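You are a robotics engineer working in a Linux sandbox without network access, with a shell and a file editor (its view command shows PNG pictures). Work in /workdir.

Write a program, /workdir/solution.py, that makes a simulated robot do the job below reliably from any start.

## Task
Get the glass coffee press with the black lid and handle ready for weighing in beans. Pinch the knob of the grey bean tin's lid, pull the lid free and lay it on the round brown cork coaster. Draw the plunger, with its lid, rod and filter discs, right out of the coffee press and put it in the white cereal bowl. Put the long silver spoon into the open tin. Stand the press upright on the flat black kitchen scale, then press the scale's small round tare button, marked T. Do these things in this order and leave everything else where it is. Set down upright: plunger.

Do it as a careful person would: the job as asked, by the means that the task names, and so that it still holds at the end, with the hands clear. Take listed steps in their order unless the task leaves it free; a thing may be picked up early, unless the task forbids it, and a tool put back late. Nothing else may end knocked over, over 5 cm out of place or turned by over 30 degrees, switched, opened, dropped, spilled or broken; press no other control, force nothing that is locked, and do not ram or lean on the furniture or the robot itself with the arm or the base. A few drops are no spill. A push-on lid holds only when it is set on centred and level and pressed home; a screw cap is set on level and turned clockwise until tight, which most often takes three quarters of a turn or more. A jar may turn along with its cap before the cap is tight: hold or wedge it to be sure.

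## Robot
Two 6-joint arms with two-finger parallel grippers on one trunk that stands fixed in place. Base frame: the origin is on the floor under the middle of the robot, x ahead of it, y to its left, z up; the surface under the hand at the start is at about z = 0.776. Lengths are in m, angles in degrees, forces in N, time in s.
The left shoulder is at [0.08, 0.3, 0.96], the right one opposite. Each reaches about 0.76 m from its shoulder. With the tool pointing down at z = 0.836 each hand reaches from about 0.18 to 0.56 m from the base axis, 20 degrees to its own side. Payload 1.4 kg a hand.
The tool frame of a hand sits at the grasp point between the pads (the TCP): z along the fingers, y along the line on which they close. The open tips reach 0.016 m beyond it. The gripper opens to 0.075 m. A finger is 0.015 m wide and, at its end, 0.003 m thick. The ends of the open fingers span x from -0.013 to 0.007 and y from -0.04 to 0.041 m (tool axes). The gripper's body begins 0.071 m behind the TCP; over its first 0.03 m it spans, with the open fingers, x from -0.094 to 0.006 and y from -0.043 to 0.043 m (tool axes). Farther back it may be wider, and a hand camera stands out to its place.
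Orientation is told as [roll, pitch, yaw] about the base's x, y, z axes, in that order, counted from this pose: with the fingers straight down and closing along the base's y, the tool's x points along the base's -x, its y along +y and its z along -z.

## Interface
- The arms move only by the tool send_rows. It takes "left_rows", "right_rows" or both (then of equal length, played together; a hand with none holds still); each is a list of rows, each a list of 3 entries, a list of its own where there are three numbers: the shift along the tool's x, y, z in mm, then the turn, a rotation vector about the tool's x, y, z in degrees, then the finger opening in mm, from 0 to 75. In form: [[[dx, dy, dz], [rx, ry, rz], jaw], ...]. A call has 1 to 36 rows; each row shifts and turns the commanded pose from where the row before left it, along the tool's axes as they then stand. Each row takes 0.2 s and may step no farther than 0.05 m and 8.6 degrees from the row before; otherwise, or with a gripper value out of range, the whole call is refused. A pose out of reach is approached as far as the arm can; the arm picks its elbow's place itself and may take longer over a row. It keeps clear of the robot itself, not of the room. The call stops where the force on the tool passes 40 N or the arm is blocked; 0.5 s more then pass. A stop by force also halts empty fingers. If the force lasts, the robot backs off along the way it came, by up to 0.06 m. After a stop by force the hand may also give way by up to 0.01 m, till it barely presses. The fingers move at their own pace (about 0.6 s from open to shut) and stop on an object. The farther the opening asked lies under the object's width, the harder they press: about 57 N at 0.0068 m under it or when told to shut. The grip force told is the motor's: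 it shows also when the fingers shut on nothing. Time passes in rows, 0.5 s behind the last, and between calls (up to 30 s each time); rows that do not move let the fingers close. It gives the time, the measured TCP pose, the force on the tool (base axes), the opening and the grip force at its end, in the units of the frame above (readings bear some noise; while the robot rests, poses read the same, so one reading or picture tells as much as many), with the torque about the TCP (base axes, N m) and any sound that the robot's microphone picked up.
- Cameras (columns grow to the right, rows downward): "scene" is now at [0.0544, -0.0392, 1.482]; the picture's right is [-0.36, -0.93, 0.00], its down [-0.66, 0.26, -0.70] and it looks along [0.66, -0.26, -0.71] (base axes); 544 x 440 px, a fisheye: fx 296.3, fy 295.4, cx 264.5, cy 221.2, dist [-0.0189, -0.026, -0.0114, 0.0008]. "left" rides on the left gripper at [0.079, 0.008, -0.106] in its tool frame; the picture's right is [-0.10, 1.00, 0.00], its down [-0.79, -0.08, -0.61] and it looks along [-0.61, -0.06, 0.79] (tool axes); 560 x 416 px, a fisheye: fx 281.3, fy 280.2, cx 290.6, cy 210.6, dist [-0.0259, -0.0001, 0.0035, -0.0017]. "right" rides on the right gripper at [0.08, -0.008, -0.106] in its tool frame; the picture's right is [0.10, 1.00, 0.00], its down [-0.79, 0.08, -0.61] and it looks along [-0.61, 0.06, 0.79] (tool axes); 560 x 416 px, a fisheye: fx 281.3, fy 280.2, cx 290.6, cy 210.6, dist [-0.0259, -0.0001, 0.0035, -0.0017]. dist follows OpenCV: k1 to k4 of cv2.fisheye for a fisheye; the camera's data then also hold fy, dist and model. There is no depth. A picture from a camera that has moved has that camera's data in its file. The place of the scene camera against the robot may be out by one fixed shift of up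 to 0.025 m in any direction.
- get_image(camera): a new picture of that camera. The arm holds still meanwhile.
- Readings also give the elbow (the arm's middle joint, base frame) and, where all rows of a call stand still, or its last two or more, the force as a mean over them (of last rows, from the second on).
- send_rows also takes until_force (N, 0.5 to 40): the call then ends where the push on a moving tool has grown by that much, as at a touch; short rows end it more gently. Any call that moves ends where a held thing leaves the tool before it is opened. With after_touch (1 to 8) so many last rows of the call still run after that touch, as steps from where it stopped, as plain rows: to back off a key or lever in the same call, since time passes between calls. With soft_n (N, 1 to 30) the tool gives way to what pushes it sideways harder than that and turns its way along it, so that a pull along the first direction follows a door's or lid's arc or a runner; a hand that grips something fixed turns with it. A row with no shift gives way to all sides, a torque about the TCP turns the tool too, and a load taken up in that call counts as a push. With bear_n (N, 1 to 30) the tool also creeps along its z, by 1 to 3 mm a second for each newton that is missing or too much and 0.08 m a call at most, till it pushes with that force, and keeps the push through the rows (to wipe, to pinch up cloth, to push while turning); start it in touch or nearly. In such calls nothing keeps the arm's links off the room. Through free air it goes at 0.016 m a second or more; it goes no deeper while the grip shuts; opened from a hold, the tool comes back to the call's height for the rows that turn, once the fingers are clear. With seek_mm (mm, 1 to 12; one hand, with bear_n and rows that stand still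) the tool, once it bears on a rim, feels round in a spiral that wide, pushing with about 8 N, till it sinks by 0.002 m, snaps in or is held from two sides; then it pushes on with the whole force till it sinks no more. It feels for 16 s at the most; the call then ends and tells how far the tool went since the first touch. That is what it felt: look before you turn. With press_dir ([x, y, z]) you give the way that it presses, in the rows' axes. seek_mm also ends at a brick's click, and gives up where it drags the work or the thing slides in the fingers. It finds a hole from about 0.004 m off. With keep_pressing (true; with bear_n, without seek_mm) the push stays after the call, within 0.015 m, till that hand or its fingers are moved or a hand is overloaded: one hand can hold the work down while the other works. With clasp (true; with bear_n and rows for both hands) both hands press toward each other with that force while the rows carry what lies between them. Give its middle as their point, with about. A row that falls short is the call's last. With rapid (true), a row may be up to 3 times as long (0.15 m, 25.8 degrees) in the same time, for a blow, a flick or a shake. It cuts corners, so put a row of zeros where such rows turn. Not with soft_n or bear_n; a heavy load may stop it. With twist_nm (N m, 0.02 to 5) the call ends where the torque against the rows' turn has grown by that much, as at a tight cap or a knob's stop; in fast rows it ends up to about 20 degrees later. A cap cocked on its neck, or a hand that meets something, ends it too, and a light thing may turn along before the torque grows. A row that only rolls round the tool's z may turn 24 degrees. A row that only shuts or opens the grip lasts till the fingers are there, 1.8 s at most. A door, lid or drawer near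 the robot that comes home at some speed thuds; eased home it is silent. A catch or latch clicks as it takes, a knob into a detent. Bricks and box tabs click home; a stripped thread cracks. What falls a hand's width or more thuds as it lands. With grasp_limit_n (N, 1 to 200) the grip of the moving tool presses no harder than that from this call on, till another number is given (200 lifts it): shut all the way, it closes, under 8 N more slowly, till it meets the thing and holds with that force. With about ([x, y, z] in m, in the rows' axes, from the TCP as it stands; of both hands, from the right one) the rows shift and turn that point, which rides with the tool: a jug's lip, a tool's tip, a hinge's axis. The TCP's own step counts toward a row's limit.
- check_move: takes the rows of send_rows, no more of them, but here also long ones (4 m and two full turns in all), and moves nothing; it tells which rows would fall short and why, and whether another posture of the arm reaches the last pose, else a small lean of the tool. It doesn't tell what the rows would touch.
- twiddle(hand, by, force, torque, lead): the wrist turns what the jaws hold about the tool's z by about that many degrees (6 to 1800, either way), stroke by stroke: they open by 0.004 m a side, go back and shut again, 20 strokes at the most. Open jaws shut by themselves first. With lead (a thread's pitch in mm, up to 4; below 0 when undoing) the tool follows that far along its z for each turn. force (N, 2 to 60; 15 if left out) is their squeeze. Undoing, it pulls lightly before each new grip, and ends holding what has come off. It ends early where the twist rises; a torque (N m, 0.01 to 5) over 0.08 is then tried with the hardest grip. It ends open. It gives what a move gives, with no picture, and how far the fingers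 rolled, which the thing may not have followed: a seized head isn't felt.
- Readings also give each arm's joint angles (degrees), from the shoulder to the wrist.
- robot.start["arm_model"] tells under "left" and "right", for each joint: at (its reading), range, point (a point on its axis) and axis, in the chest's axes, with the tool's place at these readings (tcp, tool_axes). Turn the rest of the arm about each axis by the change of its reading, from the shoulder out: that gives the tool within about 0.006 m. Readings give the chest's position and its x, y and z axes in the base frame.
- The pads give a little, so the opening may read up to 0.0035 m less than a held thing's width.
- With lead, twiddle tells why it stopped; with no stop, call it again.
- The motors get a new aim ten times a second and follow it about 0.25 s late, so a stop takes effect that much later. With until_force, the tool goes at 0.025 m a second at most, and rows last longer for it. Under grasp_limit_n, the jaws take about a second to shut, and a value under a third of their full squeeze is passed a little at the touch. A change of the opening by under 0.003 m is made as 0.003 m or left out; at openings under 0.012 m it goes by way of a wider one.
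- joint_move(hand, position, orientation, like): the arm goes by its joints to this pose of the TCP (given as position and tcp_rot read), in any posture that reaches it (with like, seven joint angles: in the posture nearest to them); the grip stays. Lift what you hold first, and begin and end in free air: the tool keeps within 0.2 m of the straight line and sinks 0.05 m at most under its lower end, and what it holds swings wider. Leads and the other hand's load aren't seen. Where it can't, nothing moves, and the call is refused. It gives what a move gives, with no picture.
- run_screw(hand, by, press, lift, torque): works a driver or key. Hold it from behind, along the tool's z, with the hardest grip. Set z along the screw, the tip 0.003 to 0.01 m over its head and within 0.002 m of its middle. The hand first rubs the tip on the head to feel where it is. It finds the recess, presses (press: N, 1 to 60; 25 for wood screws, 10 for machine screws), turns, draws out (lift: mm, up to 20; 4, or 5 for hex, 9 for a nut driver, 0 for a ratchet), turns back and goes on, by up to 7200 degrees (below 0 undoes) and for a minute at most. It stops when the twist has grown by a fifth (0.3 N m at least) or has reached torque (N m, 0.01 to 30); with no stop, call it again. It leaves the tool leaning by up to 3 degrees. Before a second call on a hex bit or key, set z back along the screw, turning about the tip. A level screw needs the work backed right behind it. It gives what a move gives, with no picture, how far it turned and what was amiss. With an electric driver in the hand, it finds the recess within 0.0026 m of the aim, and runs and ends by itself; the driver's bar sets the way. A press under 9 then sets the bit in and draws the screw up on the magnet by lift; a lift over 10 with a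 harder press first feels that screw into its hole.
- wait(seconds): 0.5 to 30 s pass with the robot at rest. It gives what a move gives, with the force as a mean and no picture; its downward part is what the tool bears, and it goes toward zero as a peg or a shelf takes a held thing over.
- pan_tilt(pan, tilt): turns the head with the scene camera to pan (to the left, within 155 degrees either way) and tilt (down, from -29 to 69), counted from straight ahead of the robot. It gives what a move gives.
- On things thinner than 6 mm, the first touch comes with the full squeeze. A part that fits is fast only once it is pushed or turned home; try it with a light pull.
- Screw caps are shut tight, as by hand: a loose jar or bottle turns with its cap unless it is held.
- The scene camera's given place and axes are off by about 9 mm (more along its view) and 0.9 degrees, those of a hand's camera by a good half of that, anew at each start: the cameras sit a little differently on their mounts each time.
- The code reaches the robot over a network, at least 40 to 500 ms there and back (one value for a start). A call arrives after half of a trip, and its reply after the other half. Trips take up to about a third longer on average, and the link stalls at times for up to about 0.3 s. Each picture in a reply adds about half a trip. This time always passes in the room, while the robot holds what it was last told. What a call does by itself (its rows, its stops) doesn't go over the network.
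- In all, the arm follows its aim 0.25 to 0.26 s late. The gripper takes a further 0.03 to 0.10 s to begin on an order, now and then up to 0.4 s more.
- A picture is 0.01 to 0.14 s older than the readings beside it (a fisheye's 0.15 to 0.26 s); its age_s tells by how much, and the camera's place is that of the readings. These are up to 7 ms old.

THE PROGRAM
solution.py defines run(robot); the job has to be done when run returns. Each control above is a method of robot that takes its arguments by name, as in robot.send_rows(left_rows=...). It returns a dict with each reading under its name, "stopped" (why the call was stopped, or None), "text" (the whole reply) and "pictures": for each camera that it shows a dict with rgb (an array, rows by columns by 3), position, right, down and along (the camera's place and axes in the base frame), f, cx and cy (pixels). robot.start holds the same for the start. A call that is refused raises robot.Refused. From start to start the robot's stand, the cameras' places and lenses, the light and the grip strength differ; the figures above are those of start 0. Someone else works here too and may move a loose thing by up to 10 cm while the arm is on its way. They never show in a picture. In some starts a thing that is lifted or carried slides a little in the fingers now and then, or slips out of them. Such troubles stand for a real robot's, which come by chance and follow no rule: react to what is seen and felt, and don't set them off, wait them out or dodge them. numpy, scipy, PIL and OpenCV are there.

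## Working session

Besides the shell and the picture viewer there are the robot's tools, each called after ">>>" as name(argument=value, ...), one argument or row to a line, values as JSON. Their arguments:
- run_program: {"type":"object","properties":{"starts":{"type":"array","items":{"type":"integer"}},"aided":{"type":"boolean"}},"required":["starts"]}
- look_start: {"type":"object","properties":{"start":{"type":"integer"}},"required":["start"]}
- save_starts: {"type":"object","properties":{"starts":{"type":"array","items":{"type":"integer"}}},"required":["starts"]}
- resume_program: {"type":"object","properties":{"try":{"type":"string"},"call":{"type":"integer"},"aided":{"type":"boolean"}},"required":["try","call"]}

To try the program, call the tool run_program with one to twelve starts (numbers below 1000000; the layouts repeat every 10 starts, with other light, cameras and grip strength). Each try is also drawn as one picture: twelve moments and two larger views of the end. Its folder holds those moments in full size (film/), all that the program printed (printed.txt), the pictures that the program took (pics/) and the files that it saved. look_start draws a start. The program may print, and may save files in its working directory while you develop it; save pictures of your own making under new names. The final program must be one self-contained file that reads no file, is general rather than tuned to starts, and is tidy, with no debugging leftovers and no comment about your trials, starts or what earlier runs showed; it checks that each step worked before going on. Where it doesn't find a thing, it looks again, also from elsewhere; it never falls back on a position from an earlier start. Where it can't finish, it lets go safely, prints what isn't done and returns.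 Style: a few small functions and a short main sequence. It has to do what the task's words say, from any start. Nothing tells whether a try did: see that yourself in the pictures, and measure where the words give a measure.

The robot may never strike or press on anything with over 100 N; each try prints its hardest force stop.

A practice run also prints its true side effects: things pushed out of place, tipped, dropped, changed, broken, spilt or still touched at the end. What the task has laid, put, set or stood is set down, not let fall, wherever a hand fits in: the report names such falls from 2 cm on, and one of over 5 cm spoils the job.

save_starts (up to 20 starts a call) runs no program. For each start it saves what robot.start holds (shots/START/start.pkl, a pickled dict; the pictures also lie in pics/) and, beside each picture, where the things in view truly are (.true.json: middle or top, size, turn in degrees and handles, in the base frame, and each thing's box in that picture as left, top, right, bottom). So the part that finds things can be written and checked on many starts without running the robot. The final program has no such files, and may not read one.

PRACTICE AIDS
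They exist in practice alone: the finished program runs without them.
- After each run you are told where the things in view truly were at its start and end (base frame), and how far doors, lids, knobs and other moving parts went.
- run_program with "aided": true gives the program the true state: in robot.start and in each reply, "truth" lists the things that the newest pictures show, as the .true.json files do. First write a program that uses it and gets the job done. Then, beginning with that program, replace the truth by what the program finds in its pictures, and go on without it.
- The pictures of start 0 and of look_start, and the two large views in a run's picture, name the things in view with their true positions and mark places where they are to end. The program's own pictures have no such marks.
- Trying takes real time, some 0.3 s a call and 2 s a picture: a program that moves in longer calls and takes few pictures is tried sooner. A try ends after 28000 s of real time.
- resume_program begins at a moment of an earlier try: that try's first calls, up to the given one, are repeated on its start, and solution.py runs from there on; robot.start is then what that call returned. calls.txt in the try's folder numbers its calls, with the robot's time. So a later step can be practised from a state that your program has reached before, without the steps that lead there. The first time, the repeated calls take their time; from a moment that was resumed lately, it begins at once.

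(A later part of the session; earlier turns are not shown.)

```bash
cd /workdir && cat src/p1*.py src/p2*.py src/p3*.py
```

```text
"""Gets a coffee press ready for weighing in beans.

Things are found by fitting their outlines to the pictures. The same fits calibrate the arms and the
cameras, so all poses below are true poses (4 x 4, base frame, metres) unless called readings.
"""
import copy
import itertools
import operator
from contextlib import suppress
from dataclasses import dataclass, replace

import cv2
import numpy as np
from scipy.spatial.transform import Rotation

SIDE = {"left": 1, "right": -1}
UP = np.array([0.0, 0.0, 1.0])
first = operator.itemgetter(0)


class Trouble(Exception):
    """A step did not go as planned."""


# ---------------------------------------------------------------- poses and arm geometry

UPPER_ARM, FOREARM, WRIST, ELBOW_CRANK = 0.264, 0.2522, 0.074, np.radians(13.76)
HAND = np.array([0.044, 0.0, 0.1664])
JOINT_MIN = np.radians([-148, -88, 24, -88, 2, -118])
JOINT_MAX = np.radians([173, 118, 175, 88, 178, 118])


def shift(x=0.0, y=0.0, z=0.0):
    pose = np.eye(4)
    pose[:3, 3] = x, y, z
    return pose


def spin(axis, angle):
    """Turn about the x (0), y (1) or z (2) axis, in radians."""
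    pose, i, j = np.eye(4), (axis + 1) % 3, (axis + 2) % 3
    pose[i, i] = pose[j, j] = np.cos(angle)
    pose[j, i] = np.sin(angle)
    pose[i, j] = -pose[j, i]
    return pose


def from_twist(twist):
    pose = shift(*twist[:3])
    pose[:3, :3] = cv2.Rodrigues(np.array(twist[3:], float))[0]
    return pose


def to_twist(pose):
    return np.r_[pose[:3, 3], Rotation.from_matrix(pose[:3, :3]).as_rotvec()]


def inverse(pose):
    return np.linalg.inv(pose)


def apply(pose, points):
    return np.asarray(points) @ pose[:3, :3].T + pose[:3, 3]


def unit(vectors):
    return vectors / (np.linalg.norm(vectors, axis=-1, keepdims=True) + 1e-12)


def gap(a, b):
    """Distance (m) and angle (degrees) between two poses."""
    cosine = (np.sum(a[:3, :3] * b[:3, :3]) - 1) / 2
    return np.linalg.norm(a[:3, 3] - b[:3, 3]), np.degrees(np.arccos(np.clip(cosine, -1, 1)))


def tilt_of(pose):
    return np.degrees(np.arccos(np.clip(pose[2, 2], -1, 1)))


def pointing(heading, tilt, roll=0.0):
    """Tool orientation: fingers raised by tilt from straight down toward heading, then rolled (degrees)."""
    return spin(2, np.radians(heading)) @ spin(1, np.radians(180 - tilt)) @ spin(2, np.radians(roll))


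def line(a, b, step=0.02, turn=6.0):
    """Poses along the straight way from a (left out) to b."""
    distance, angle = gap(a, b)
    count, twist = int(max(distance / step, angle / turn)) + 1, to_twist(inverse(a) @ b)
    return [a @ from_twist(twist * (i + 1) / count) for i in range(count)]


def shoulder(hand):
    return np.array([0.06, 0.3 * SIDE[hand], 0.96])


def bearing(hand, point):
    x, y = point[:2] - shoulder(hand)[:2]
    return np.degrees(np.arctan2(y, x))


def links(hand, q):
    """Frames of the shoulder, the elbow, the two wrist joints and the tool."""
    side = SIDE[hand]
    upper = shift(*shoulder(hand)) @ spin(2, -side * q[0]) @ shift(0.02) @ spin(1, q[1])
    fore = upper @ shift(z=UPPER_ARM) @ spin(1, q[2] - ELBOW_CRANK)
    pitch = fore @ shift(z=FOREARM) @ spin(1, q[3] + ELBOW_CRANK)
    yaw = pitch @ shift(z=WRIST) @ spin(0, -side * (q[4] - np.pi / 2))
    return upper, fore, pitch, yaw, yaw @ spin(2, -side * q[5]) @ shift(*HAND)


def solve_joints(hand, pose):
    """Joint angles for a tool pose; the elbow comes out straight where it is out of reach."""
    side = SIDE[hand]
    wrist = apply(pose, -HAND) - shoulder(hand)
    heading = np.arctan2(wrist[1], wrist[0])
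    axes = spin(2, -heading) @ pose
    yaw, pitch = np.arcsin(np.clip(axes[1, 2], -1, 1)), np.arctan2(axes[0, 2], axes[2, 2]) % (2 * np.pi)
    rest = spin(0, yaw) @ spin(1, -pitch) @ axes
    out, up = np.hypot(*wrist[:2]) - 0.02 - WRIST * np.sin(pitch), wrist[2] - WRIST * np.cos(pitch)
    span = np.hypot(out, up)
    bend = np.arccos(np.clip((span ** 2 - UPPER_ARM ** 2 - FOREARM ** 2) / (2 * UPPER_ARM * FOREARM), -1, 1))
    lean = np.arctan2(out, up) - np.arctan2(FOREARM * np.sin(bend), UPPER_ARM + FOREARM * np.cos(bend))
    return np.array([-side * heading, lean, bend + ELBOW_CRANK, pitch - lean - bend - ELBOW_CRANK,
                     np.pi / 2 + side * yaw, -side * np.arctan2(rest[1, 0], rest[0, 0])])


# ---------------------------------------------------------------- shapes: lists of (convex points, tone)

DARK, LIGHT, BROWN, GREY, UNSEEN = range(5)


def lathe(profile, x=0.0, y=0.0, widen=1.0):
    """Points of a round solid from (radius, height) pairs, all given in mm."""
    angle = np.linspace(0, 2 * np.pi, 48, endpoint=False)
    rings = [np.c_[x + r * np.cos(angle), y + widen * r * np.sin(angle), np.full(48, z)] for r, z in profile]
    return np.vstack(rings) / 1000


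def slab(width, depth, corner, heights, x=0.0, y=0.0):
    """Points of a box with rounded corners, given in mm."""
    ring = [(corner, z) for z in heights]
    return np.vstack([lathe(ring, x + i * (width / 2 - corner), y + j * (depth / 2 - corner))
                      for i in (-1, 1) for j in (-1, 1)])


def tube(path, radius, width):
    """Convex pieces of an oval bar along a path of (x, z) pairs, given in mm."""
    angle = np.linspace(-1.4, 1.4, 7)
    balls = [lathe(zip(radius * np.cos(angle), z + radius * np.sin(angle)), x, 0, width / radius)[::3] for x, z in path]
    return [np.vstack(pair) for pair in zip(balls, balls[1:])]


def gripper(opening):
    """The fingers' tips and roots and the gripper's body, in the tool's frame."""
    tip = [(5.5, 0, 17.7), (5.5, 3.5, 17.7), (-10.3, 0, 10), (6, 0, -10.2), (6, 8.1, -10.2),
           (-48.7, 2.8, -30), (0, 0, -30)]
    root = [(6, 8.1, -10.2), (0, 0, -10.2), (6, 24, -48), (6, 24, -78), (6, 0, -78), (-48.7, 2.8, -30),
            (-94, 2.8, -52), (-94, 0, -78), (-94, 20, -78)]
    fingers = [(np.array(part) / 1000 + [0, opening / 2, 0]) * [1, side, 1] for side in (-1, 1) for part in (tip, root)]
    return [(part, DARK) for part in fingers + [slab(100, 96, 1, [-60, -150], x=-44)]]


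# The lid and the plunger have their origin in the knob, all other things in the middle of their foot.
SHAPES = {
    "coaster": [(lathe([(50, 0), (50, 6)]), BROWN)],
    "tin": [(lathe([(45.5, 0), (45.5, 90)]), GREY)],
    "lid": [(lathe([(6, -5), (10.6, -2), (10.6, 2.6), (8, 4.5)]), BROWN), (lathe([(5, -13), (5, -5)]), BROWN),
            (lathe([(48, -38.5), (48, -23.5), (42, -17.5), (5, -13)]), GREY)],
    "plunger": [(lathe([(5, -11), (14.3, -5.7), (15.3, 6), (10, 9.5)]), DARK),
                (lathe([(48.6, -42.3), (48.6, -31), (42, -27), (3, -25)]), DARK),
                (lathe([(43.5, -58), (43.5, -42)]), DARK),
                (lathe([(2, -180), (2, -120), (2, -58)]), UNSEEN), (lathe([(43, -193), (43, -180)]), UNSEEN)],
    "press": [(lathe([(46, 0), (49, 4), (49, 48.2)]), DARK), (lathe([(48.8, 127.2), (48.8, 148.7)]), DARK),
              *((part, DARK) for part in tube([(50, 141.4), (81, 141.4), (92, 136.4), (97, 125.4),
                                               (97, 58.7), (92, 47.7), (81, 42.7), (50, 42.7)], 6.8, 10.1)),
              (lathe([(47, 48), (47, 90), (47, 173)]), UNSEEN)],
    "bowl": [(lathe([(28.5, 0), (46.2, 12), (61.3, 28), (71.2, 48), (74.9, 66), (73.9, 68)]), LIGHT)],
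    "scale": [(slab(62.6, 25.7, 0.1, [18], y=-85), LIGHT), (slab(170, 220, 20.5, [2.4, 18]), DARK)],
    "spoon": [(lathe([(12, 0), (30, 12)], x=64, widen=0.65), GREY), (slab(128, 12, 5, [0, 16], x=-30), GREY)],
}
FOOT = {"lid": 0.039, "plunger": 0.193}
BUTTON = np.array([0.055, -0.086, 0.020])
FINGERTIP = np.array([0.003, 0.0, 0.0165])


def spoon_handle(along):
    """Points on the middle line of the spoon's handle, which rises toward the bowl."""
    return np.c_[along, 0 * along, np.interp(along, [-0.075, 0.018], [0.0015, 0.0165])]

# ---------------------------------------------------------------- pictures and outlines

def sample(image, pixels):
    return cv2.remap(image, pixels.astype(np.float32), None, cv2.INTER_LINEAR, borderMode=cv2.BORDER_REPLICATE)


def blur(image, width):
    return cv2.GaussianBlur(image, (0, 0), width)


def read_pose(readings, hand):
    pose = shift(*readings[hand + "_position"])
    pose[:3, :3] = Rotation.from_euler("xyz", readings[hand + "_tcp_rot"], degrees=True).as_matrix()
    return pose @ pointing(0, 0)


class View:
    """A fisheye picture with the readings that go with it."""

    def __init__(self, camera, picture, readings):
        self.camera = camera
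        self.focal, self.centre = np.array([picture["f"], picture["fy"]]), np.array([picture["cx"], picture["cy"]])
        self.bend = np.r_[np.array(picture["dist"])[::-1], 1.0]
        self.opening = {hand: readings[hand + "_width"] for hand in SIDE}
        self.mount = shift(*picture["position"])
        axes = np.c_[picture["right"], picture["down"], picture["along"]]
        self.mount[:3, :3] = Rotation.from_matrix(axes).as_matrix()
        if camera in SIDE:
            self.mount = inverse(read_pose(readings, camera)) @ self.mount
        rgb = np.asarray(picture["rgb"], np.float32)
        red, green, blue = np.moveaxis(np.log(blur(rgb, 0.7) + 25), 2, 0)
        self.maps = np.dstack([(red + green + blue) / 3, red - blue, (red + blue) / 2 - green])
        offset = (np.dstack(np.indices(red.shape)[::-1]) - self.centre) / self.focal
        self.lit = cv2.erode((np.linalg.norm(offset, axis=2) < 1.02).astype(np.float32), np.ones((5, 5)), borderValue=0)

    def project(self, points):
        """Pixels of points given in the camera's axes."""
        radius = np.hypot(points[..., 0], points[..., 1]) + 1e-12
        angle = np.arctan2(radius, points[..., 2])
        bent = angle * np.polyval(self.bend, np.minimum(angle, 1.2) ** 2)
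        return points[..., :2] * (bent / radius)[..., None] * self.focal + self.centre

    def paint(self, mask, points):
        """Clears the mask where a convex solid (camera's axes) covers the picture."""
        points = points[points[:, 2] > 0.005]
        if len(points) > 2:
            hull = points[cv2.convexHull((points[:, :2] / points[:, 2:]).astype(np.float32), returnPoints=False)[:, 0]]
            rim = np.linspace(hull, np.roll(hull, -1, 0), 6, endpoint=False, axis=1).reshape(-1, 3)
            cv2.fillPoly(mask, [np.round(self.project(rim)).astype(np.int32)], 0)


def outline(shape, eye, count):
    """Points on a shape's outline as seen from eye, with their outward directions and tones."""
    shape = [part for part in shape if part[1] != UNSEEN]
    ahead = unit(np.mean([points.mean(0) for points, _ in shape], 0) - eye)
    across = unit(np.cross(ahead, np.eye(3)[np.argmin(abs(ahead))]))
    axes = np.c_[across, np.cross(ahead, across)]

    def flat(points):
        return (points - eye) @ axes / np.maximum((points - eye) @ ahead, 1e-3)[:, None]

    def outside(spots, hull):
        corners = flat(hull)
        sides, offsets = np.roll(corners, -1, 0) - corners, spots[:, None] - corners
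        return (sides[:, 0] * offsets[..., 1] - sides[:, 1] * offsets[..., 0]).min(1) < 0

    hulls = [p[cv2.convexHull((flat(p) * 1000).astype(np.float32), returnPoints=False)[:, 0]] for p, _ in shape]
    marks = [np.r_[0, np.cumsum(np.linalg.norm(unit(np.roll(h, -1, 0) - eye) - unit(h - eye), axis=1))] for h in hulls]
    step, found = sum(mark[-1] for mark in marks) / count, []
    for i, (hull, mark) in enumerate(zip(hulls, marks)):
        along = np.arange(step / 2, mark[-1], step)
        k = np.searchsorted(mark, along) - 1
        side = (np.roll(hull, -1, 0) - hull)[k]
        points = hull[k] + side * ((along - mark[k]) / (mark[k + 1] - mark[k]))[:, None]
        outward = unit(np.cross(side, points - eye))
        keep, spots = np.ones(len(points), bool), flat(points + outward * 0.001)
        for j, other in enumerate(hulls):
            if j < i or (j > i and shape[j][1] == shape[i][1]):
                keep &= outside(spots, other)
        found.append((points[keep], outward[keep], np.full(keep.sum(), shape[i][1])))
    return [np.concatenate(column) for column in zip(*found)]


def contrast(step, tone):
    """How clearly a step (inside less outside) looks like the edge of that tone; 1 is plain to see."""
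    if tone == GREY:
        return np.hypot(step[..., 0] / 0.05, step[..., 2] / 0.02)
    return step[..., 1] / 0.06 if tone == BROWN else step[..., 0] / (0.06 if tone == LIGHT else -0.08)


def find_edges(view, clear, points, outward, tones, reach):
    """The likeliest edge within reach (px) across each outline point: pixel, normal, weight and whether in view."""
    pixels = view.project(points)
    normals = unit(view.project(points + outward * 1e-4) - pixels)
    offsets = np.arange(-reach - 1.5, reach + 1.6, 0.5)
    spots = pixels[:, None] + normals[:, None] * offsets[:, None]
    values, usable = sample(view.maps, spots), sample(clear, spots) > 0.99
    steps, strength = values[:, :-4] - values[:, 4:], np.zeros((len(points), len(offsets) - 4))
    for tone in set(tones):
        strength[tones == tone] = np.maximum(contrast(steps[tones == tone], tone), 0)
    before, here, after = strength[:, :-2], strength[:, 1:-1], strength[:, 2:]
    peaks = here * (here >= before) * (here > after) * usable[:, :-6] * usable[:, 6:]
    best = np.arange(len(points)), np.argmax(np.tanh(peaks / 1.5) * np.exp(-(offsets[3:-3] / reach) ** 2), 1)
    nudge = (after[best] - before[best]) / np.maximum(2 * here[best] - before[best] - after[best], 1e-6)
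    offset = offsets[3:-3][best[1]] + 0.25 * np.clip(nudge, -1, 1)
    seen = usable[:, len(offsets) // 2 - 3] & usable[:, len(offsets) // 2 + 3]
    return pixels + normals * offset[:, None], normals, np.tanh(peaks[best]) ** 2 * seen, seen


# ---------------------------------------------------------------- what is known of the robot and the counter

def spread(shifts, turns):
    """Standard deviations of a twist, from mm and degrees."""
    return np.r_[np.broadcast_to(shifts, 3) / 1000, np.radians(np.broadcast_to(turns, 3))]


def arm_balls(hand, q):
    """Balls (x, y, z, radius) that cover an arm with its camera, up to the fingers."""
    upper, fore, pitch, yaw, tool = links(hand, q)
    parts = [(upper, [(0, 0, z) for z in (0, 0.07, 0.14, 0.2, 0.264)], 0.052),
             (fore, [(-0.05, 0, 0.03), (-0.04, 0, 0.09), (-0.025, 0, 0.15), (-0.012, 0, 0.2)], 0.045),
             (pitch, [(0, 0, 0), (-0.065, 0, WRIST), (0, 0, WRIST)], 0.042), (yaw, [(0, 0, 0.04)], 0.036),
             (tool, [(-0.02, 0, -0.1), (-0.068, 0, -0.1)], 0.044),
             (tool, [(0.088, 0, -0.122), (0.05, 0, -0.125)], 0.02)]
    return np.vstack([np.c_[apply(frame, points), np.full(len(points), radius)] for frame, points, radius in parts])


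class World:
    """One Gaussian estimate of the counter's height, the robot's errors and the things' poses."""

    SLACK = spread(2.0, 0.4)

    def __init__(self, readings):
        self.slots, self.mean, self.cov = {}, np.zeros(0), np.zeros((0, 0))
        self.holder, self.base = {}, {}
        self.first = {hand: solve_joints(hand, read_pose(readings, hand)) for hand in SIDE}
< truncated lines 326-459 >
        """Pulls the outlines onto the edges. Gives the state, its covariance and for each thing
        its matched points, its points in view and the matched share of its weakest tone."""
        names = list(masks)
        contours = [self.contour(view, name, pose) for name, pose in zip(names, self.in_camera(view, names, state))]
        for reach in reaches:
            info, pull, scores = np.zeros_like(self.cov), np.zeros(len(state)), {}
            for name, pose, (points, outward, tones) in zip(names, self.in_camera(view, names, state), contours):
                points, outward = apply(pose, points), outward @ pose[:3, :3].T
                edges, normals, weights, seen = find_edges(view, masks[name], points, outward, tones, reach)
                pixels = view.project(points[:, None] + 1e-5 * np.eye(4, 3))
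                misses = ((pixels - edges[:, None]) * normals[:, None]).sum(2)
                miss, gradient = misses[:, 3], (misses[:, :3] - misses[:, 3:]) / 1e-5
                rows = np.c_[gradient, np.cross(points, gradient)] @ slopes[name]
                hits = weights * np.exp(-(miss / 1.5) ** 2)
                weakest = min((hits[tones == tone].sum() + 2) / (seen[tones == tone].sum() + 2) for tone in set(tones))
                scores[name] = hits.sum(), seen.sum(), weakest
                weights = weights / (1 + (miss / (0.6 * reach)) ** 2) ** 2 / (0.6 * reach) ** 2
                info += rows.T @ (rows * weights[:, None])
                pull += rows.T @ (weights * (rows @ (state - self.mean) - miss))
            cov = np.linalg.solve(np.eye(len(state)) + self.cov @ info, self.cov)
            state = self.mean + cov @ pull
        return state, (cov + cov.T) / 2, scores

    def fit(self, view, names):
        """The best alignment of these things from several guesses, as many as the doubt about them calls for."""
        masks = {name: self.clear_mask(view, name) for name in names}
        slopes = dict(zip(names, self.slopes(view, names)))
        doubt = 0.0
        for name, pose in zip(names, self.in_camera(view, names, self.mean)):
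            sway = slopes[name][:3] + np.cross(slopes[name][3:].T, pose[:3, 3]).T
            angle = np.sqrt(np.trace(sway @ self.cov @ sway.T)) / np.linalg.norm(pose[:3, 3])
            doubt = max(doubt, angle * view.focal[0])
        dice = np.random.default_rng(0)
        states = dice.multivariate_normal(self.mean, self.cov, int(min(doubt, 20)), check_valid="ignore")
        reaches = [reach for reach in (20, 14, 14, 10, 10, 7, 7, 5, 4, 3) if reach <= max(1.5 * doubt, 7)]
        results = [self.align(view, masks, slopes, state, reaches) for state in (self.mean, *states)]
        firmness = np.linalg.pinv(self.cov, rcond=1e-12, hermitian=True)

        def merit(result):
            change = result[0] - self.mean
            return sum(score[0] for score in result[2].values()) - 0.5 * change @ firmness @ change

        return self.align(view, masks, slopes, max(results, key=merit)[0], (4, 3, 3))

    def observe(self, view, names):
        """Takes in those of the named things that match the picture, and tells which these are."""
        while names:
            state, cov, scores = self.fit(view, names)
            good = [name for name, (hits, seen, weakest) in scores.items()
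                    if hits > max(12, 0.45 * seen) and weakest > 0.3]
            if good == names:
                self.mean, self.cov = state, cov
                break
            names = good
        return names

    def in_view(self, view):
        """Things of which enough of the outline should show in the picture."""
        names = [name for name in self.things if name != "spoon"]
        shown = []
        for name, pose in zip(names, self.in_camera(view, names, self.mean)):
            if pose[2, 3] > 0:
                pixels = view.project(apply(pose, self.contour(view, name, pose)[0]))
                if sample(self.clear_mask(view, name), pixels[None]).mean() > 0.25:
                    shown.append(name)
        return shown

    def age(self, hand):
        """The arm's small errors change with its posture."""
        self.fade(hand + " slack", np.exp(-np.linalg.norm(self.joints[hand] - self.last_seen[hand]) - 0.03), self.SLACK)
        self.last_seen[hand] = self.joints[hand]



# ---------------------------------------------------------------- searching the counter

def square(half, step):
    """Level offsets on a grid."""
    ticks = np.arange(-half, half + step / 2, step)
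    return np.array(list(itertools.product(ticks, ticks, [0.0])))


class Search:
    """Scores many poses of one thing in one picture by its outline, as a start for the fit."""

    pivot = np.zeros(3)

    def __init__(self, world, view, name):
        self.view, self.camera = view, world.in_camera(view, ["base"], world.mean)[0]
        clear = world.clear_mask(view, name if world.known(name) else None, world.riders(name))
        self.image = np.where(clear[..., None] > 0, view.maps, np.nan)
        self.shape = [(apply(world.seat(rider), points), tone) for rider in world.riders(name) if rider != "spoon"
                      for points, tone in SHAPES[rider]] + SHAPES[name]

    def probe(self, pose, offsets, points):
        """The picture's values at the thing's points (columns), for each offset of its pose (rows)."""
        points = apply(self.camera @ pose, points) + (offsets @ self.camera[:3, :3].T)[:, None]
        return sample(self.image, self.view.project(points.astype(np.float32)))

    def score(self, pose, offsets, rough):
        count = 40 + 10 * len(self.shape)
        points, outward, tones = outline(self.shape, inverse(self.camera @ pose)[:3, 3], count)
        outward = outward * (0.007 if rough else 0.004)
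        inside, outside = self.probe(pose, offsets, points - outward), self.probe(pose, offsets, points + outward)
        steps, clutter, scores = inside - outside, outside - np.roll(outside, 1, 1), []
        for tone in set(tones):
            edge, noise = (np.tanh(contrast(values[:, tones == tone], tone) / 3) for values in (steps, clutter))
            scores.append(np.nan_to_num(edge - 0.5 * abs(noise)).mean(1))
        return np.mean(scores, 0) * min(2 * len(points) / count, 1)

    def best(self, poses, offsets, rough, count):
        """The best (score, pose) pairs among these poses at these offsets, each at a place of its own."""
        scores = np.array([self.score(pose, offsets, rough) for pose in poses])
        places, found = np.array(poses)[:, None, :3, 3] + offsets, []
        for _ in range(count):
            i, k = np.unravel_index(np.argmax(scores), scores.shape)
            found.append((scores[i, k], shift(*offsets[k]) @ poses[i]))
            scores[np.linalg.norm(places - places[i, k], axis=2) < 0.04] = -1
        return found

    def polish(self, pose, turns, half=0.012):
        pivot = shift(*apply(pose, self.pivot))
        poses = [pivot @ spin(2, turn) @ inverse(pivot) @ pose for turn in np.radians(turns)]
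        return self.best(poses, square(half, 0.003), False, 1)[0]

    def everywhere(self, stance, rough_turns, fine_turns):
        """Likely (score, pose) pairs within the arms' reach, the best first."""
        tiles = [tile for tile in square(1.0, 0.2) + stance[2, 3] * UP
                 if min(np.linalg.norm(tile - shoulder(hand)) for hand in SIDE) < 0.95
                 and unit(apply(self.camera, tile))[2] > 0.5]
        poses = [shift(*tile[:2]) @ spin(2, turn) @ stance for tile in tiles for turn in np.radians(rough_turns)]
        found = [self.polish(pose, fine_turns) for _, pose in self.best(poses, square(0.095, 0.01), True, 8)]
        return sorted(found, key=first, reverse=True)


def strip(begin, end, *sides):
    """Points along the spoon and to its sides, given in mm."""
    return np.vstack([spoon_handle(np.linspace(begin, end, 9) / 1000) + [0, y / 1000, 0] for y in sides])


class SpoonSearch(Search):
    """The mirroring spoon has no steady outline: it shows as fine detail and glints on the plain counter."""

    pivot = np.array([0.064, 0, 0])
    blob = [lathe([(8, 8), (17, 10)], x=64)[::4]], [lathe([(42, 0), (54, 0)], x=64)[::3]]
    whole = ([strip(36, 92, -8, -4, 0, 4, 8), strip(-30, 25, -3, 0, 3), strip(-92, -35, -4, 0, 4),
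              strip(46, 82, 11, 16), strip(46, 82, -11, -16)],
             [strip(104, 130, -8, 0, 8), strip(40, 90, -40, -33, 33, 40), strip(-30, 24, -20, -15, 15, 20),
              strip(-100, -35, -20, -14, 14, 20), strip(-135, -104, -3, 3)])

    def __init__(self, world, view):
        super().__init__(world, view, "spoon")
        light = view.maps[..., 0]
        clear = cv2.erode(np.isfinite(self.image[..., 0]).astype(np.uint8), np.ones((7, 7))) > 0
        detail = blur(abs(blur(light, 0.8) - blur(light, 2)), 1.3)
        detail = np.tanh((detail / max(3.5 * np.median(detail[clear]), 0.01)) ** 2)
        glints = cv2.morphologyEx(light, cv2.MORPH_TOPHAT, np.ones((15, 15)))
        self.image = np.where(clear[..., None], np.dstack([detail, glints, light]), np.nan)

    def match(self, pose, offsets, pattern):
        """How well the strips on the spoon are filled with detail, and those around it are free of it."""
        filled, free = ([self.probe(pose, offsets, points)[..., 0] for points in strips] for strips in pattern)
        shares = [np.nan_to_num(values, nan=0.55).mean(1) for values in filled + [1 - values for values in free]]
        return (np.mean(shares, 0) + np.min(shares, 0)) / 2

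    def score(self, pose, offsets, rough):
        filled, free = pattern = self.blob if rough else self.whole
        glints = [np.nan_to_num(self.probe(pose, offsets, points)[..., 1]).max(1) for points in filled[:3]]
        uneven = np.ma.masked_invalid(self.probe(pose, offsets, np.vstack(free))[..., 2]).std(1).filled(1)
        return self.match(pose, offsets, pattern) * (0.6 + np.minimum(glints, 0.4).mean(0)) - uneven

    def sideways(self, pose):
        """The best (score, pose) close beside a pose; the score is nil if the spoon has moved along its length."""
        steps = np.array(list(itertools.product(np.linspace(-0.1, 0.1, 21), np.linspace(-0.024, 0.024, 33), [0])))
        turns = np.radians(range(-8, 9))
        scores = np.array([self.match(pose @ spin(2, turn), steps @ pose[:3, :3].T, self.whole) for turn in turns])
        scores -= 0.15 * abs(turns)[:, None] + 0.2 * np.linalg.norm(steps, axis=1)
        i, k = np.unravel_index(np.argmax(scores), scores.shape)
        return scores[i, k] * (abs(steps[k, 0]) < 0.035), pose @ shift(y=steps[k, 1]) @ spin(2, turns[i])


SEATED, DROPPED = spread(1.0, 0.3), spread(5.0, 4.0)
NESTS = {"lid": ("tin", shift(z=0.115)), "plunger": ("press", shift(z=0.215))}
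PLACES = {"lid": ("coaster", shift(z=0.006 + FOOT["lid"])), "plunger": ("bowl", shift(z=0.0145 + FOOT["plunger"])),
          "press": ("scale", shift(0, 0.018, 0.018))}
TURNS = {"press": (range(0, 360, 45), range(0, 360, 8)), "scale": (range(0, 360, 12), range(-8, 9, 2)),
         "spoon": ([0], range(0, 360, 3))}


def sliding(name, distance):
    """Doubt about a thing that may have slid by some mm on what it stands on."""
    return spread([distance, distance, 0.05], [0.01, 0.01, distance / 2 if name in TURNS else 0.01])


def guesses(world, view, name):
    """Where a lost thing may be: (score, pose, what carries it, doubt), on other things first."""
    rough_turns, fine_turns = TURNS.get(name, ([0], [0]))
    for holder, seat in (perches[name] for perches in (PLACES, NESTS) if name in perches):
        if world.known(holder):
            trial = world.supposing(name, holder, seat, DROPPED)
            yield *Search(trial, view, name).polish(trial.pose(name), fine_turns, 0.03), holder, DROPPED
    if name != "plunger":
        stance = shift(z=world.counter + FOOT.get(name, 0))
        found = Search(world, view, name).everywhere(stance, rough_turns, fine_turns)
        marks, radius = ([name], 0.25) if world.known(name) else (world.things, 0.45)
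        near = [(score, pose) for score, pose in found
                if min((gap(pose, world.pose(mark))[0] for mark in marks), default=0) < radius]
        for score, pose in near[:2]:
            yield score, pose, "counter", sliding(name, 15)


def locate(world, view, name):
    """Looks for a thing, with what it carries, everywhere in the picture, and tells whether it is found."""
    names, trials = [name, *(set(world.riders(name)) - {"spoon"})], []
    for score, pose, holder, doubt in guesses(world, view, name):
        if score > (0.27 if holder == "counter" else 0.12):
            trial = world.supposing(name, holder, inverse(world.pose(holder)) @ pose, doubt)
            hits, seen, _ = np.sum(list(trial.fit(view, names)[2].values()), 0)
            if hits > 0.52 * (seen + 2):
                trials.append((score + hits / seen, trial))
    _, trial = max(trials, key=first, default=(0, None))
    found = trial is not None and name in trial.observe(view, names)
    if found:
        vars(world).update(vars(trial))
    return found


def note_spoon(world, score, pose):
    """Takes a sighting of the lying spoon if it is good enough, and tells whether it is."""
    if score > 0.5:
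        world.put("spoon", "counter", shift(z=-world.counter) @ pose, sliding("spoon", 3))
    return score > 0.5


def sight_spoon(world, view):
    """The likeliest (score, pose) of the lying spoon; far from the tin it is less likely."""
    found = SpoonSearch(world, view).everywhere(shift(z=world.counter), *TURNS["spoon"])
    tin = world.pose("tin")
    return max(((score - 0.4 * max(gap(pose, tin)[0] - 0.3, 0), pose) for score, pose in found), key=first)


def patch(world, view, image, name, xs, ys, height):
    """An image's values on a level grid on a thing."""
    points = np.dstack([*np.meshgrid(xs, ys), np.full((len(ys), len(xs)), height)])
    return sample(image, view.project(apply(world.in_camera(view, [name], world.mean)[0], points)))


def spoon_in_tin(world, view):
    """Whether the spoon shows as a light streak across the tin's dark mouth."""
    ticks = np.linspace(-0.04, 0.04, 41)
    mouth = np.hypot(*np.meshgrid(ticks, ticks)) < 0.037
    light, clear = (patch(world, view, image, "tin", ticks, ticks, 0.09)
                    for image in (view.maps[..., 0], world.clear_mask(view, "tin", ["spoon"])))
    streaks = cv2.morphologyEx(blur(light, 1), cv2.MORPH_TOPHAT, np.ones((11, 11))) * clear
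    return np.percentile(streaks[mouth], 98) > 0.48


def shows_zero(world, view):
    """Whether the scale's display holds a short reading, which leaves both of its ends blank."""
    ticks = np.linspace(-0.027, 0.027, 55)
    light = patch(world, view, view.maps[..., 0], "scale", ticks, np.linspace(-0.093, -0.077, 17), 0.018)
    ink = np.ptp(light, axis=0)
    return ink[abs(ticks) > 0.02].mean() < 0.4 * ink[abs(ticks) < 0.016].mean()
```

```bash
cd /workdir && sed -n 128,275p src/p2*.py
```

```text
class World:
    """One Gaussian estimate of the counter's height, the robot's errors and the things' poses."""

    SLACK = spread(2.0, 0.4)

    def __init__(self, readings):
        self.slots, self.mean, self.cov = {}, np.zeros(0), np.zeros((0, 0))
        self.holder, self.base = {}, {}
        self.first = {hand: solve_joints(hand, read_pose(readings, hand)) for hand in SIDE}
        self.joints, self.last_seen = dict(self.first), dict(self.first)
        self.reset("counter", [0.012])
        self.mean[self.slots["counter"]] = 0.775
        self.reset("scene mount", spread([6, 6, 12], 0.7))
        self.reset("scene base", [0.01] * 3)
        for hand in SIDE:
            self.reset(hand + " mount", spread([2.5, 2.5, 6], 0.35))
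            self.reset(hand + " base", [0.004] * 3)
            self.reset(hand + " joints", np.radians([0.5, 0.8, 1.5, 3, 2.5, 3.5]))
            self.reset(hand + " slack", self.SLACK)

    def reset(self, name, deviations):
        if name not in self.slots:
            self.slots[name] = np.arange(len(deviations)) + len(self.mean)
            self.mean, self.cov = np.pad(self.mean, (0, len(deviations))), np.pad(self.cov, (0, len(deviations)))
        self.fade(name, 0.0, np.asarray(deviations))

    def fade(self, name, kept, deviations):
        slot = self.slots[name]
        self.mean[slot] *= kept
        self.cov[slot] *= kept
        self.cov[:, slot] *= kept
        self.loosen(name, deviations * np.sqrt(1 - kept ** 2))

    def loosen(self, name, deviations):
        self.cov[self.slots[name], self.slots[name]] += deviations ** 2

    def allow_slip(self, name):
        """Allows for a held thing having slid and swung between the pads."""
        seat, slot = self.seat(name), self.slots[name]
        self.loosen(name, spread(3.5, 3.5))
        for motion in (shift(x=0.01), spin(1, 0.2)):
            twist = to_twist(inverse(seat) @ motion @ seat)
            self.cov[np.ix_(slot, slot)] += np.outer(twist, twist)

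    def put(self, name, holder, seat, deviations):
        """Notes a thing's pose on what carries it: a hand, another thing or the counter."""
        self.holder[name], self.base[name] = holder, seat
        self.reset(name, deviations)

    def supposing(self, *placement):
        trial = copy.deepcopy(self)
        trial.put(*placement)
        return trial

    def forget(self, name):
        self.holder.pop(name, None)

    def known(self, name):
        return name in (*SIDE, "counter") or (name in self.holder and self.known(self.holder[name]))

    def riders(self, name):
        return [other for other, holder in self.holder.items() if holder == name]

    @property
    def things(self):
        return [name for name in self.holder if self.known(name)]

    @property
    def counter(self):
        return self.mean[self.slots["counter"][0]]

    def drift(self, hand, state):
        """Shift of the whole arm; the joints' errors leave the fingertips in place in the first posture."""
        q = self.first[hand]
        moved = links(hand, q + state[self.slots[hand + " joints"]])[-1] - links(hand, q)[-1]
        return state[self.slots[hand + " base"]] - moved[:3, 3]

    def seat(self, name, state=None):
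        return self.base[name] @ from_twist((self.mean if state is None else state)[self.slots[name]])

    def pose(self, name, state=None):
        """Pose of the base, the counter, a hand's tool or a thing."""
        state = self.mean if state is None else state
        if name in SIDE:
            tool = links(name, self.joints[name] + state[self.slots[name + " joints"]])[-1]
            return shift(*self.drift(name, state)) @ tool @ from_twist(state[self.slots[name + " slack"]])
        if name in SHAPES:
            return self.pose(self.holder[name], state) @ self.seat(name, state)
        return shift(z=state[self.slots[name][0]]) if name == "counter" else shift()

    def joints_for(self, hand, pose):
        """The joint readings at which the tool truly has this pose."""
        pose = shift(*-self.drift(hand, self.mean)) @ pose @ from_twist(-self.mean[self.slots[hand + " slack"]])
        return solve_joints(hand, pose) - self.mean[self.slots[hand + " joints"]]

    def in_camera(self, view, names, state):
        stand = self.pose(view.camera, state) if view.camera in SIDE else shift(*state[self.slots["scene base"]])
        camera = inverse(stand @ view.mount @ from_twist(state[self.slots[view.camera + " mount"]]))
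        return [camera @ self.pose(name, state) for name in names]

    def clear_mask(self, view, name=None, spared=()):
        """Where neither the robot nor another thing hides this thing's outline (without one: the counter)."""
        mask = view.lit.copy()
        if name in SIDE:
            return mask
        names = ["base", *SIDE, *self.things]
        poses = dict(zip(names, self.in_camera(view, names, self.mean)))
        ball = lathe([(700, -700), (1000, 0), (700, 700)])[::4]
        for hand in SIDE:
            for points, _ in gripper(view.opening[hand]):
                view.paint(mask, apply(poses[hand], points))
            if hand != view.camera:
                for *centre, radius in arm_balls(hand, self.joints[hand]):
                    view.paint(mask, apply(poses["base"], centre) + ball * radius)
        for other in set(self.things) - {name, *spared}:
            in_front = name in (None, self.holder[other]) or (
                other != self.holder[name] and np.linalg.norm(poses[other][:3, 3]) < np.linalg.norm(poses[name][:3, 3]))
            for points, tone in SHAPES[other]:
                if (in_front and tone != UNSEEN) or (tone == DARK and name in ("press", "plunger", "scale")):
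                    view.paint(mask, apply(poses[other], points))
        return cv2.erode(mask, np.ones((5, 5)))

    def contour(self, view, name, pose):
        eye = inverse(pose)[:3, 3]
        if name not in SIDE:
            return outline(SHAPES[name], eye, 70 + 25 * len(SHAPES[name]))
        points, outward, tones = outline(gripper(view.opening[name])[:4], eye, 300)
        near_tip = (points[:, 2] > -0.042) & (points[:, 0] > -0.048)
        return points[near_tip], outward[near_tip], tones[near_tip]

    def slopes(self, view, names):
        """How each thing's pose in the camera changes with the state."""
        slopes = np.zeros((len(names), 6, len(self.mean)))
        back = [inverse(pose) for pose in self.in_camera(view, names, self.mean)]
        owners = {view.camera, "counter", *names, *(self.holder.get(name) for name in names)}
        for i in np.concatenate([slot for name, slot in self.slots.items() if name.split()[0] in owners]):
            state = self.mean.copy()
            state[i] += 1e-5
            for k, pose in enumerate(self.in_camera(view, names, state)):
                slopes[k, :, i] = (pose @ back[k])[[0, 1, 2, 2, 0, 1], [3, 3, 3, 1, 2, 0]] / 1e-5
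        return slopes

    def align(self, view, masks, slopes, state, reaches):
        """Pulls the outlines onto the edges. Gives the state, its covariance and for each thing
        its matched points, its points in view and the matched share of its weakest tone."""
        names = list(masks)
        contours = [self.contour(view, name, pose) for name, pose in zip(names, self.in_camera(view, names, state))]
```

```bash
cd /workdir && cat src/p4*.py src/p5*.py
```

```text
# ---------------------------------------------------------------- planning

STANDOFF = 0.045
DETOURS = [(0, 0.045), (0.04, 0), (0.08, 0), (0.12, 0.02), (0.14, 0), (0.22, 0)]  # up and back
DECK = [[0.06, y, 0.1, 0, 0.88] for y in np.linspace(-0.33, 0.33, 13)]
ARM_BASES = [[*shoulder(hand)[:2], 0.065, 0, 1.0] for hand in SIDE]


def cylinder(points):
    """The upright cylinder (x, y, radius, bottom, top) around some points."""
    low, high = points.min(0), points.max(0)
    middle = (low + high)[:2] / 2
    return [*middle, np.linalg.norm(points[:, :2] - middle, axis=1).max(), low[2], high[2]]


class Space:
    """Where one arm can go with what it holds, past the robot, the counter and all things but the spared ones."""

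    def __init__(self, world, hand, opening, spared=()):
        self.world, self.hand = world, hand
        self.offsets, self.drift = world.mean[world.slots[hand + " joints"]], world.drift(hand, world.mean)
        cylinders = [[0, 0, 9, 0, world.counter], *DECK, *ARM_BASES]
        carried = [(a + b) / 2 for points, _ in gripper(opening / 1000)[:4]
                   for a, b in itertools.combinations_with_replacement(points, 2)]
        for name in set(world.things) - set(spared):
            if world.holder[name] == hand:
                carried += [apply(world.seat(name), points[::4]) for points, _ in SHAPES[name]]
            else:
                cylinders += [cylinder(apply(world.pose(name), points)) for points, _ in SHAPES[name]]
        self.cylinders, self.points = np.array(cylinders), np.vstack(carried)

    def clearances(self, q):
        """How far the arm and its load are from each obstacle."""
        points = np.pad(apply(links(self.hand, q + self.offsets)[-1], self.points), ((0, 0), (0, 1)))
        balls = np.vstack([arm_balls(self.hand, q + self.offsets)[3:] + [0, 0, 0, 0.006], points])
        centres = balls[:, None, :3] + self.drift
        beside = np.linalg.norm(centres[..., :2] - self.cylinders[:, :2], axis=2) - self.cylinders[:, 2]
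        beyond = np.maximum(self.cylinders[:, 3] - centres[..., 2], centres[..., 2] - self.cylinders[:, 4])
        distances = np.where(np.minimum(beside, beyond) > 0, np.hypot(beside, beyond), np.maximum(beside, beyond))
        return (distances - balls[:, 3:]).min(0)

    def cost(self, poses, give=0.0):
        """How awkward the worst of these tool poses is; infinite if one can't be taken, but for some give (m)."""
        worst = 0.0
        for pose in poses:
            q = solve_joints(self.hand, shift(*-self.drift) @ pose) - self.offsets
            room = np.minimum(q - JOINT_MIN, JOINT_MAX - q).min()
            if room < -8 * give or (clearance := self.clearances(q).min()) < -give:
                return np.inf
            twisted = 0.6 * np.cos(q[4]) ** 2 + 0.1 * q[5] ** 2
            worst = max(worst, 3 * np.exp(-room / 0.15) + np.exp(-clearance / 0.01) + twisted)
        return worst

    def route(self, start, goal):
        """A short joint path that gives all obstacles a wide berth, by way of raised postures if need be."""
        def detours(q):
            pose = links(self.hand, q)[-1]
            raised = [shift(z=up) @ backed(pose, back) for up, back in DETOURS]
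            leaning = [q - np.radians([0, angle, 0, 0, 0, 0]) for angle in (8, 16, 30)]
            return [q, *np.clip([solve_joints(self.hand, pose) for pose in raised] + leaning, JOINT_MIN, JOINT_MAX)]

        at_ends, least, best = np.minimum(self.clearances(start), self.clearances(goal)), np.inf, None
        berth = 0.01 if self.world.riders(self.hand) else 0.03  # a load is carried low
        paths = [[start, a, b, goal] for a in detours(start) for b in detours(goal)]
        for length, path in sorted(zip(np.linalg.norm(np.diff(paths, axis=1), axis=2).sum(1), paths), key=first):
            if length < least - 0.1:
                legs = [np.linspace(a, b, int(abs(b - a).max() / 0.05) + 2) for a, b in zip(path, path[1:])]
                room = np.min([self.clearances(q) for q in np.vstack(legs)], 0)
                tight = max(min(0.008, at_ends.min() - 0.002) - room.min(), 0)
                cost = length + 6 * (np.exp(-room / berth) - np.exp(-at_ends / berth)).max() + 1000 * tight
                if cost < least and tight < 0.008:
                    least, best = cost, path[1:]
        if best is None:
            raise Trouble(f"there is no free way for the {self.hand} arm")
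        return best


@dataclass
class Chore:
    """Moving one thing to its place."""
    thing: str
    place: str
    grips: list      # (cost, the tool's pose on the thing)
    seats: list      # (cost, the thing's pose on its place)
    opening: int     # mm, before and after the grip
    widths: tuple    # least and most opening (m) of a good grip
    rise: float      # lift that frees the thing
    hover: float     # height from which it is lowered
    weight: float    # N
    leeway: float    # how far from a seat it may end
    slant: float = 0.0  # how much it advances along its x as it is lowered

    def lifted(self, pose, height):
        """The thing's pose at some height on its way down to this one."""
        return shift(*-height * self.slant * pose[:2, 0], height) @ pose


def backed(pose, distance=STANDOFF):
    return pose @ shift(z=-distance)


def best_seat(space, chore, grip, give=0.0):
    """The easiest way to set the thing down with this grip: (cost, seat)."""
    place, options = space.world.pose(chore.place), []
    for cost, seat in chore.seats:
        tool, hovering = place @ seat @ grip, chore.lifted(place @ seat, chore.hover) @ grip
        options.append((cost + space.cost([tool, hovering, backed(tool)], give), seat))
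    return min(options, key=first)


def best_grip(world, chore, missed):
    """The hand and grip, if any, that suit both picking up and setting down, unlike those that have missed."""
    options, least, best, thing = [], np.inf, None, world.pose(chore.thing)
    for hand in SIDE:
        here = Space(world, hand, 1000 * chore.widths[0], [chore.thing, world.holder[chore.thing]])
        there = Space(world, hand, 1000 * chore.widths[0], [chore.thing])
        for cost, grip in chore.grips:
            cost += sum(0.5 for other, old in missed if other == hand and gap(old, grip)[1] < 15)
            cost += here.cost([thing @ grip, backed(thing @ grip), shift(z=chore.rise) @ thing @ grip])
            options.append((cost, there, grip))
    for cost, there, grip in sorted(options, key=first):
        if cost < least - 0.3 and (total := cost + best_seat(there, chore, grip)[0]) < least:
            least, best = total, (there.hand, grip)
    return best


def plan(world, chore, missed):
    """A hand, a grip and the turn on the spot that the thing needs before it can go to its place."""
    name, holder = chore.thing, world.holder[chore.thing]
    for turn in np.radians([0, 45, -45, 90, -90]):
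        seat = world.seat(name) @ spin(2, turn)
        choice = best_grip(world.supposing(name, holder, seat, SEATED), chore, missed)
        if choice and turn:
            choice = best_grip(world, replace(chore, place=holder, seats=[(0, seat)]), missed)
        if choice:
            return *choice, turn
    raise Trouble(f"no arm reaches both the {name} and the {chore.place}")


# ---------------------------------------------------------------- moving and looking

STIFFNESS = np.array([80, 80, 80, 10.5, 10.5, 10.5])  # N m for each radian that a joint gives way
FRICTION = np.radians([0.22, 0.6, 0.45, 0.55, 0.35, 0.35])  # how far a joint trails its aim
SLOW, STEADY, BRISK = 0.007, 0.018, 0.035  # m a row
PARKINGS = np.radians([[-50, -14, 98, 66, 90, 0], [10, -45, 100, 85, 90, 0], [-110, -14, 98, 66, 90, 0]])
PEERING = np.radians([45, 35, 80, 55, 100])  # all joints but the first, with the hand's camera looking straight down


class Rig:
    """Drives the robot in true poses, making up for its soft joints."""

    def __init__(self, robot):
        self.robot, self.readings, self.world = robot, robot.start, World(robot.start)
        self.aim = dict(self.world.joints)
        self.jaw = dict.fromkeys(SIDE, 75)
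        self.load = dict.fromkeys(SIDE, (0.0, np.zeros(3)))
        self.parkings, self.refuge, self.origin = list(PARKINGS), dict(self.aim), None

    def call(self, control, **arguments):
        try:
            self.readings = getattr(self.robot, control)(**arguments)
        except self.robot.Refused as refusal:
            raise Trouble(f"{control} was refused: {refusal}") from refusal
        self.world.joints = {hand: solve_joints(hand, read_pose(self.readings, hand)) for hand in SIDE}

    def sag(self, hand, q):
        """What has to be added to the joints' aims for them to bear the hand's load."""
        weight, point = self.load[hand]
        heights = np.array([apply(links(hand, q + step)[-1], point)[2] for step in 1e-5 * np.eye(7, 6)])
        return weight * (heights[:6] - heights[6]) / 1e-5 / STIFFNESS

    def play(self, hand, aims, rest=0, **options):
        """Sends one row for each of these joint aims, and then some rows that stand still."""
        aims = [self.aim[hand], *np.clip(aims, JOINT_MIN - np.radians([0, 0, 5, 0, 0, 0]), JOINT_MAX)]
        poses = [links(hand, q)[-1] for q in aims + aims[-1:] * rest]
        twists = [to_twist(inverse(a) @ b) for a, b in zip(poses, poses[1:])]
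        rows = [[(1000 * twist[:3]).tolist(), np.degrees(twist[3:]).tolist(), self.jaw[hand]] for twist in twists]
        for done in range(0, len(rows), 36):
            self.call("send_rows", **{hand + "_rows": rows[done:done + 36]}, **options)
            stop = self.readings["stopped"] or next((key for key in self.readings if "out of reach" in key), None)
            if stop:
                self.aim[hand] = self.world.joints[hand] + self.sag(hand, self.world.joints[hand])
                raise Trouble(stop)
        self.aim[hand] = aims[-1]

    def follow(self, hand, path, pace):
        """Goes along a joint path, with the aims ahead of it by the friction and the sag."""
        q, aims = self.world.joints[hand], []
        lead = np.clip(self.aim[hand] - self.sag(hand, q) - q, -2.5 * FRICTION, 2.5 * FRICTION)
        for goal in path:
            marks = [links(hand, mark)[-1] for mark in np.linspace(q, goal, 9)]
            count = 8 * np.max([np.divide(gap(a, b), (pace, 6.0)) for a, b in zip(marks, marks[1:])])
            for step in np.diff(np.linspace(q, goal, int(np.ceil(count - 0.01)) + 1), axis=0):
                q, lead = q + step, lead + np.clip(FRICTION * np.sign(step) - lead, -2 * abs(step), 2 * abs(step))
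                aims.append(q + lead + self.sag(hand, q))
        if aims:
            self.play(hand, [(self.aim[hand] + aims[0]) / 2, *aims], rest=1)

    def nudge(self, hand, change):
        count = int(abs(change).max() / 0.025) + 2
        self.play(hand, np.linspace(self.aim[hand], self.aim[hand] + change, count)[1:], rest=1)

    def steer(self, hand, motion):
        """Moves the tool's aim, and so keeps up its push on what it touches; a stretched arm stops short."""
        change = solve_joints(hand, motion @ links(hand, self.aim[hand])[-1]) - self.aim[hand]
        self.nudge(hand, change / max(abs(change).max() / 0.09, 1))

    def move(self, hand, pose, pace=SLOW):
        """Moves the tool in a straight line."""
        path = [self.world.joints_for(hand, mark) for mark in line(self.world.pose(hand), pose, 0.9 * pace)]
        self.follow(hand, path, pace)

    def settle(self, hand, pose):
        """Corrects what is left of the way to a pose in free air."""
        for _ in range(3):
            if gap(self.world.pose(hand), pose)[0] > 0.003:
                self.nudge(hand, np.clip(self.world.joints_for(hand, pose) - self.world.joints[hand], -0.03, 0.03))

    def bear(self, hand, weight, point=None):
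        """Takes up a weight (N; below zero it presses down) at a point of the tool's frame."""
        q = self.world.joints[hand]
        before = self.sag(hand, q)
        self.load[hand] = weight, self.load[hand][1] if point is None else point
        self.nudge(hand, self.sag(hand, q) - before)

    def set_jaw(self, hand, opening, squeeze=200):
        self.jaw[hand] = opening
        self.play(hand, [self.aim[hand]], rest=3, grasp_limit_n=squeeze)
        return self.readings[hand + "_width"]

    def travel(self, hand, goal):
        route = Space(self.world, hand, self.jaw[hand]).route(self.world.joints[hand], goal)
        self.follow(hand, route, STEADY if self.world.riders(hand) else BRISK)

    def swing(self, hand, posture):
        """Folds an empty arm up, high over the counter, and only then turns it to a folded posture."""
        if abs(self.world.joints[hand] - posture).max() > 0.05:
            self.travel(hand, np.r_[self.world.joints[hand][0], posture[1:]])
            pose = links(hand, posture)[-1]
            angles = Rotation.from_matrix((pose @ inverse(pointing(0, 0)))[:3, :3]).as_euler("xyz", degrees=True)
            self.call("joint_move", hand=hand, position=pose[:3, 3].tolist(), orientation=angles.tolist(),
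                      like=np.insert(np.degrees(posture), 2, 0).tolist())
            self.aim[hand] = posture

    def assume(self, hand, posture):
        """Takes an arm to a posture by any free way."""
        if not self.world.riders(hand) and abs(posture[0] - self.world.joints[hand][0]) > 0.4:
            self.swing(hand, np.r_[posture[0], PARKINGS[0][1:]])
        self.travel(hand, posture)

    def reach(self, hand, pose):
        self.assume(hand, np.clip(self.world.joints_for(hand, pose), JOINT_MIN, JOINT_MAX))

    def park(self):
        """Clears the scene camera's view; a hand that holds something goes back over where it took it."""
        for hand in SIDE:
            if self.world.riders(hand):
                self.travel(hand, self.refuge[hand])
            else:
                self.swing(hand, self.parkings[0])

    def picture(self, camera):
        return View(camera, self.robot.get_image(camera=camera)["pictures"][camera], self.readings)

    def look(self, camera, wanted):
        """Refines all that a camera shows. Gives the view, and for each wanted thing in it whether it is in place."""
        world, view = self.world, self.picture(camera)
        if camera in SIDE:
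            world.age(camera)
            if self.jaw[camera]:
                world.observe(view, [camera])
        shown = world.in_view(view)
        seen = world.observe(view, shown)
        for name in (*wanted, *world.riders(camera)):
            if name in shown and name not in seen:
                if world.holder[name] == camera:
                    world.allow_slip(name)
                else:
                    world.loosen(name, sliding(name, 8) if world.holder[name] == "counter" else DROPPED)
                seen = seen + world.observe(view, [name])
        return view, {name: name in seen for name in wanted if name in shown}
```

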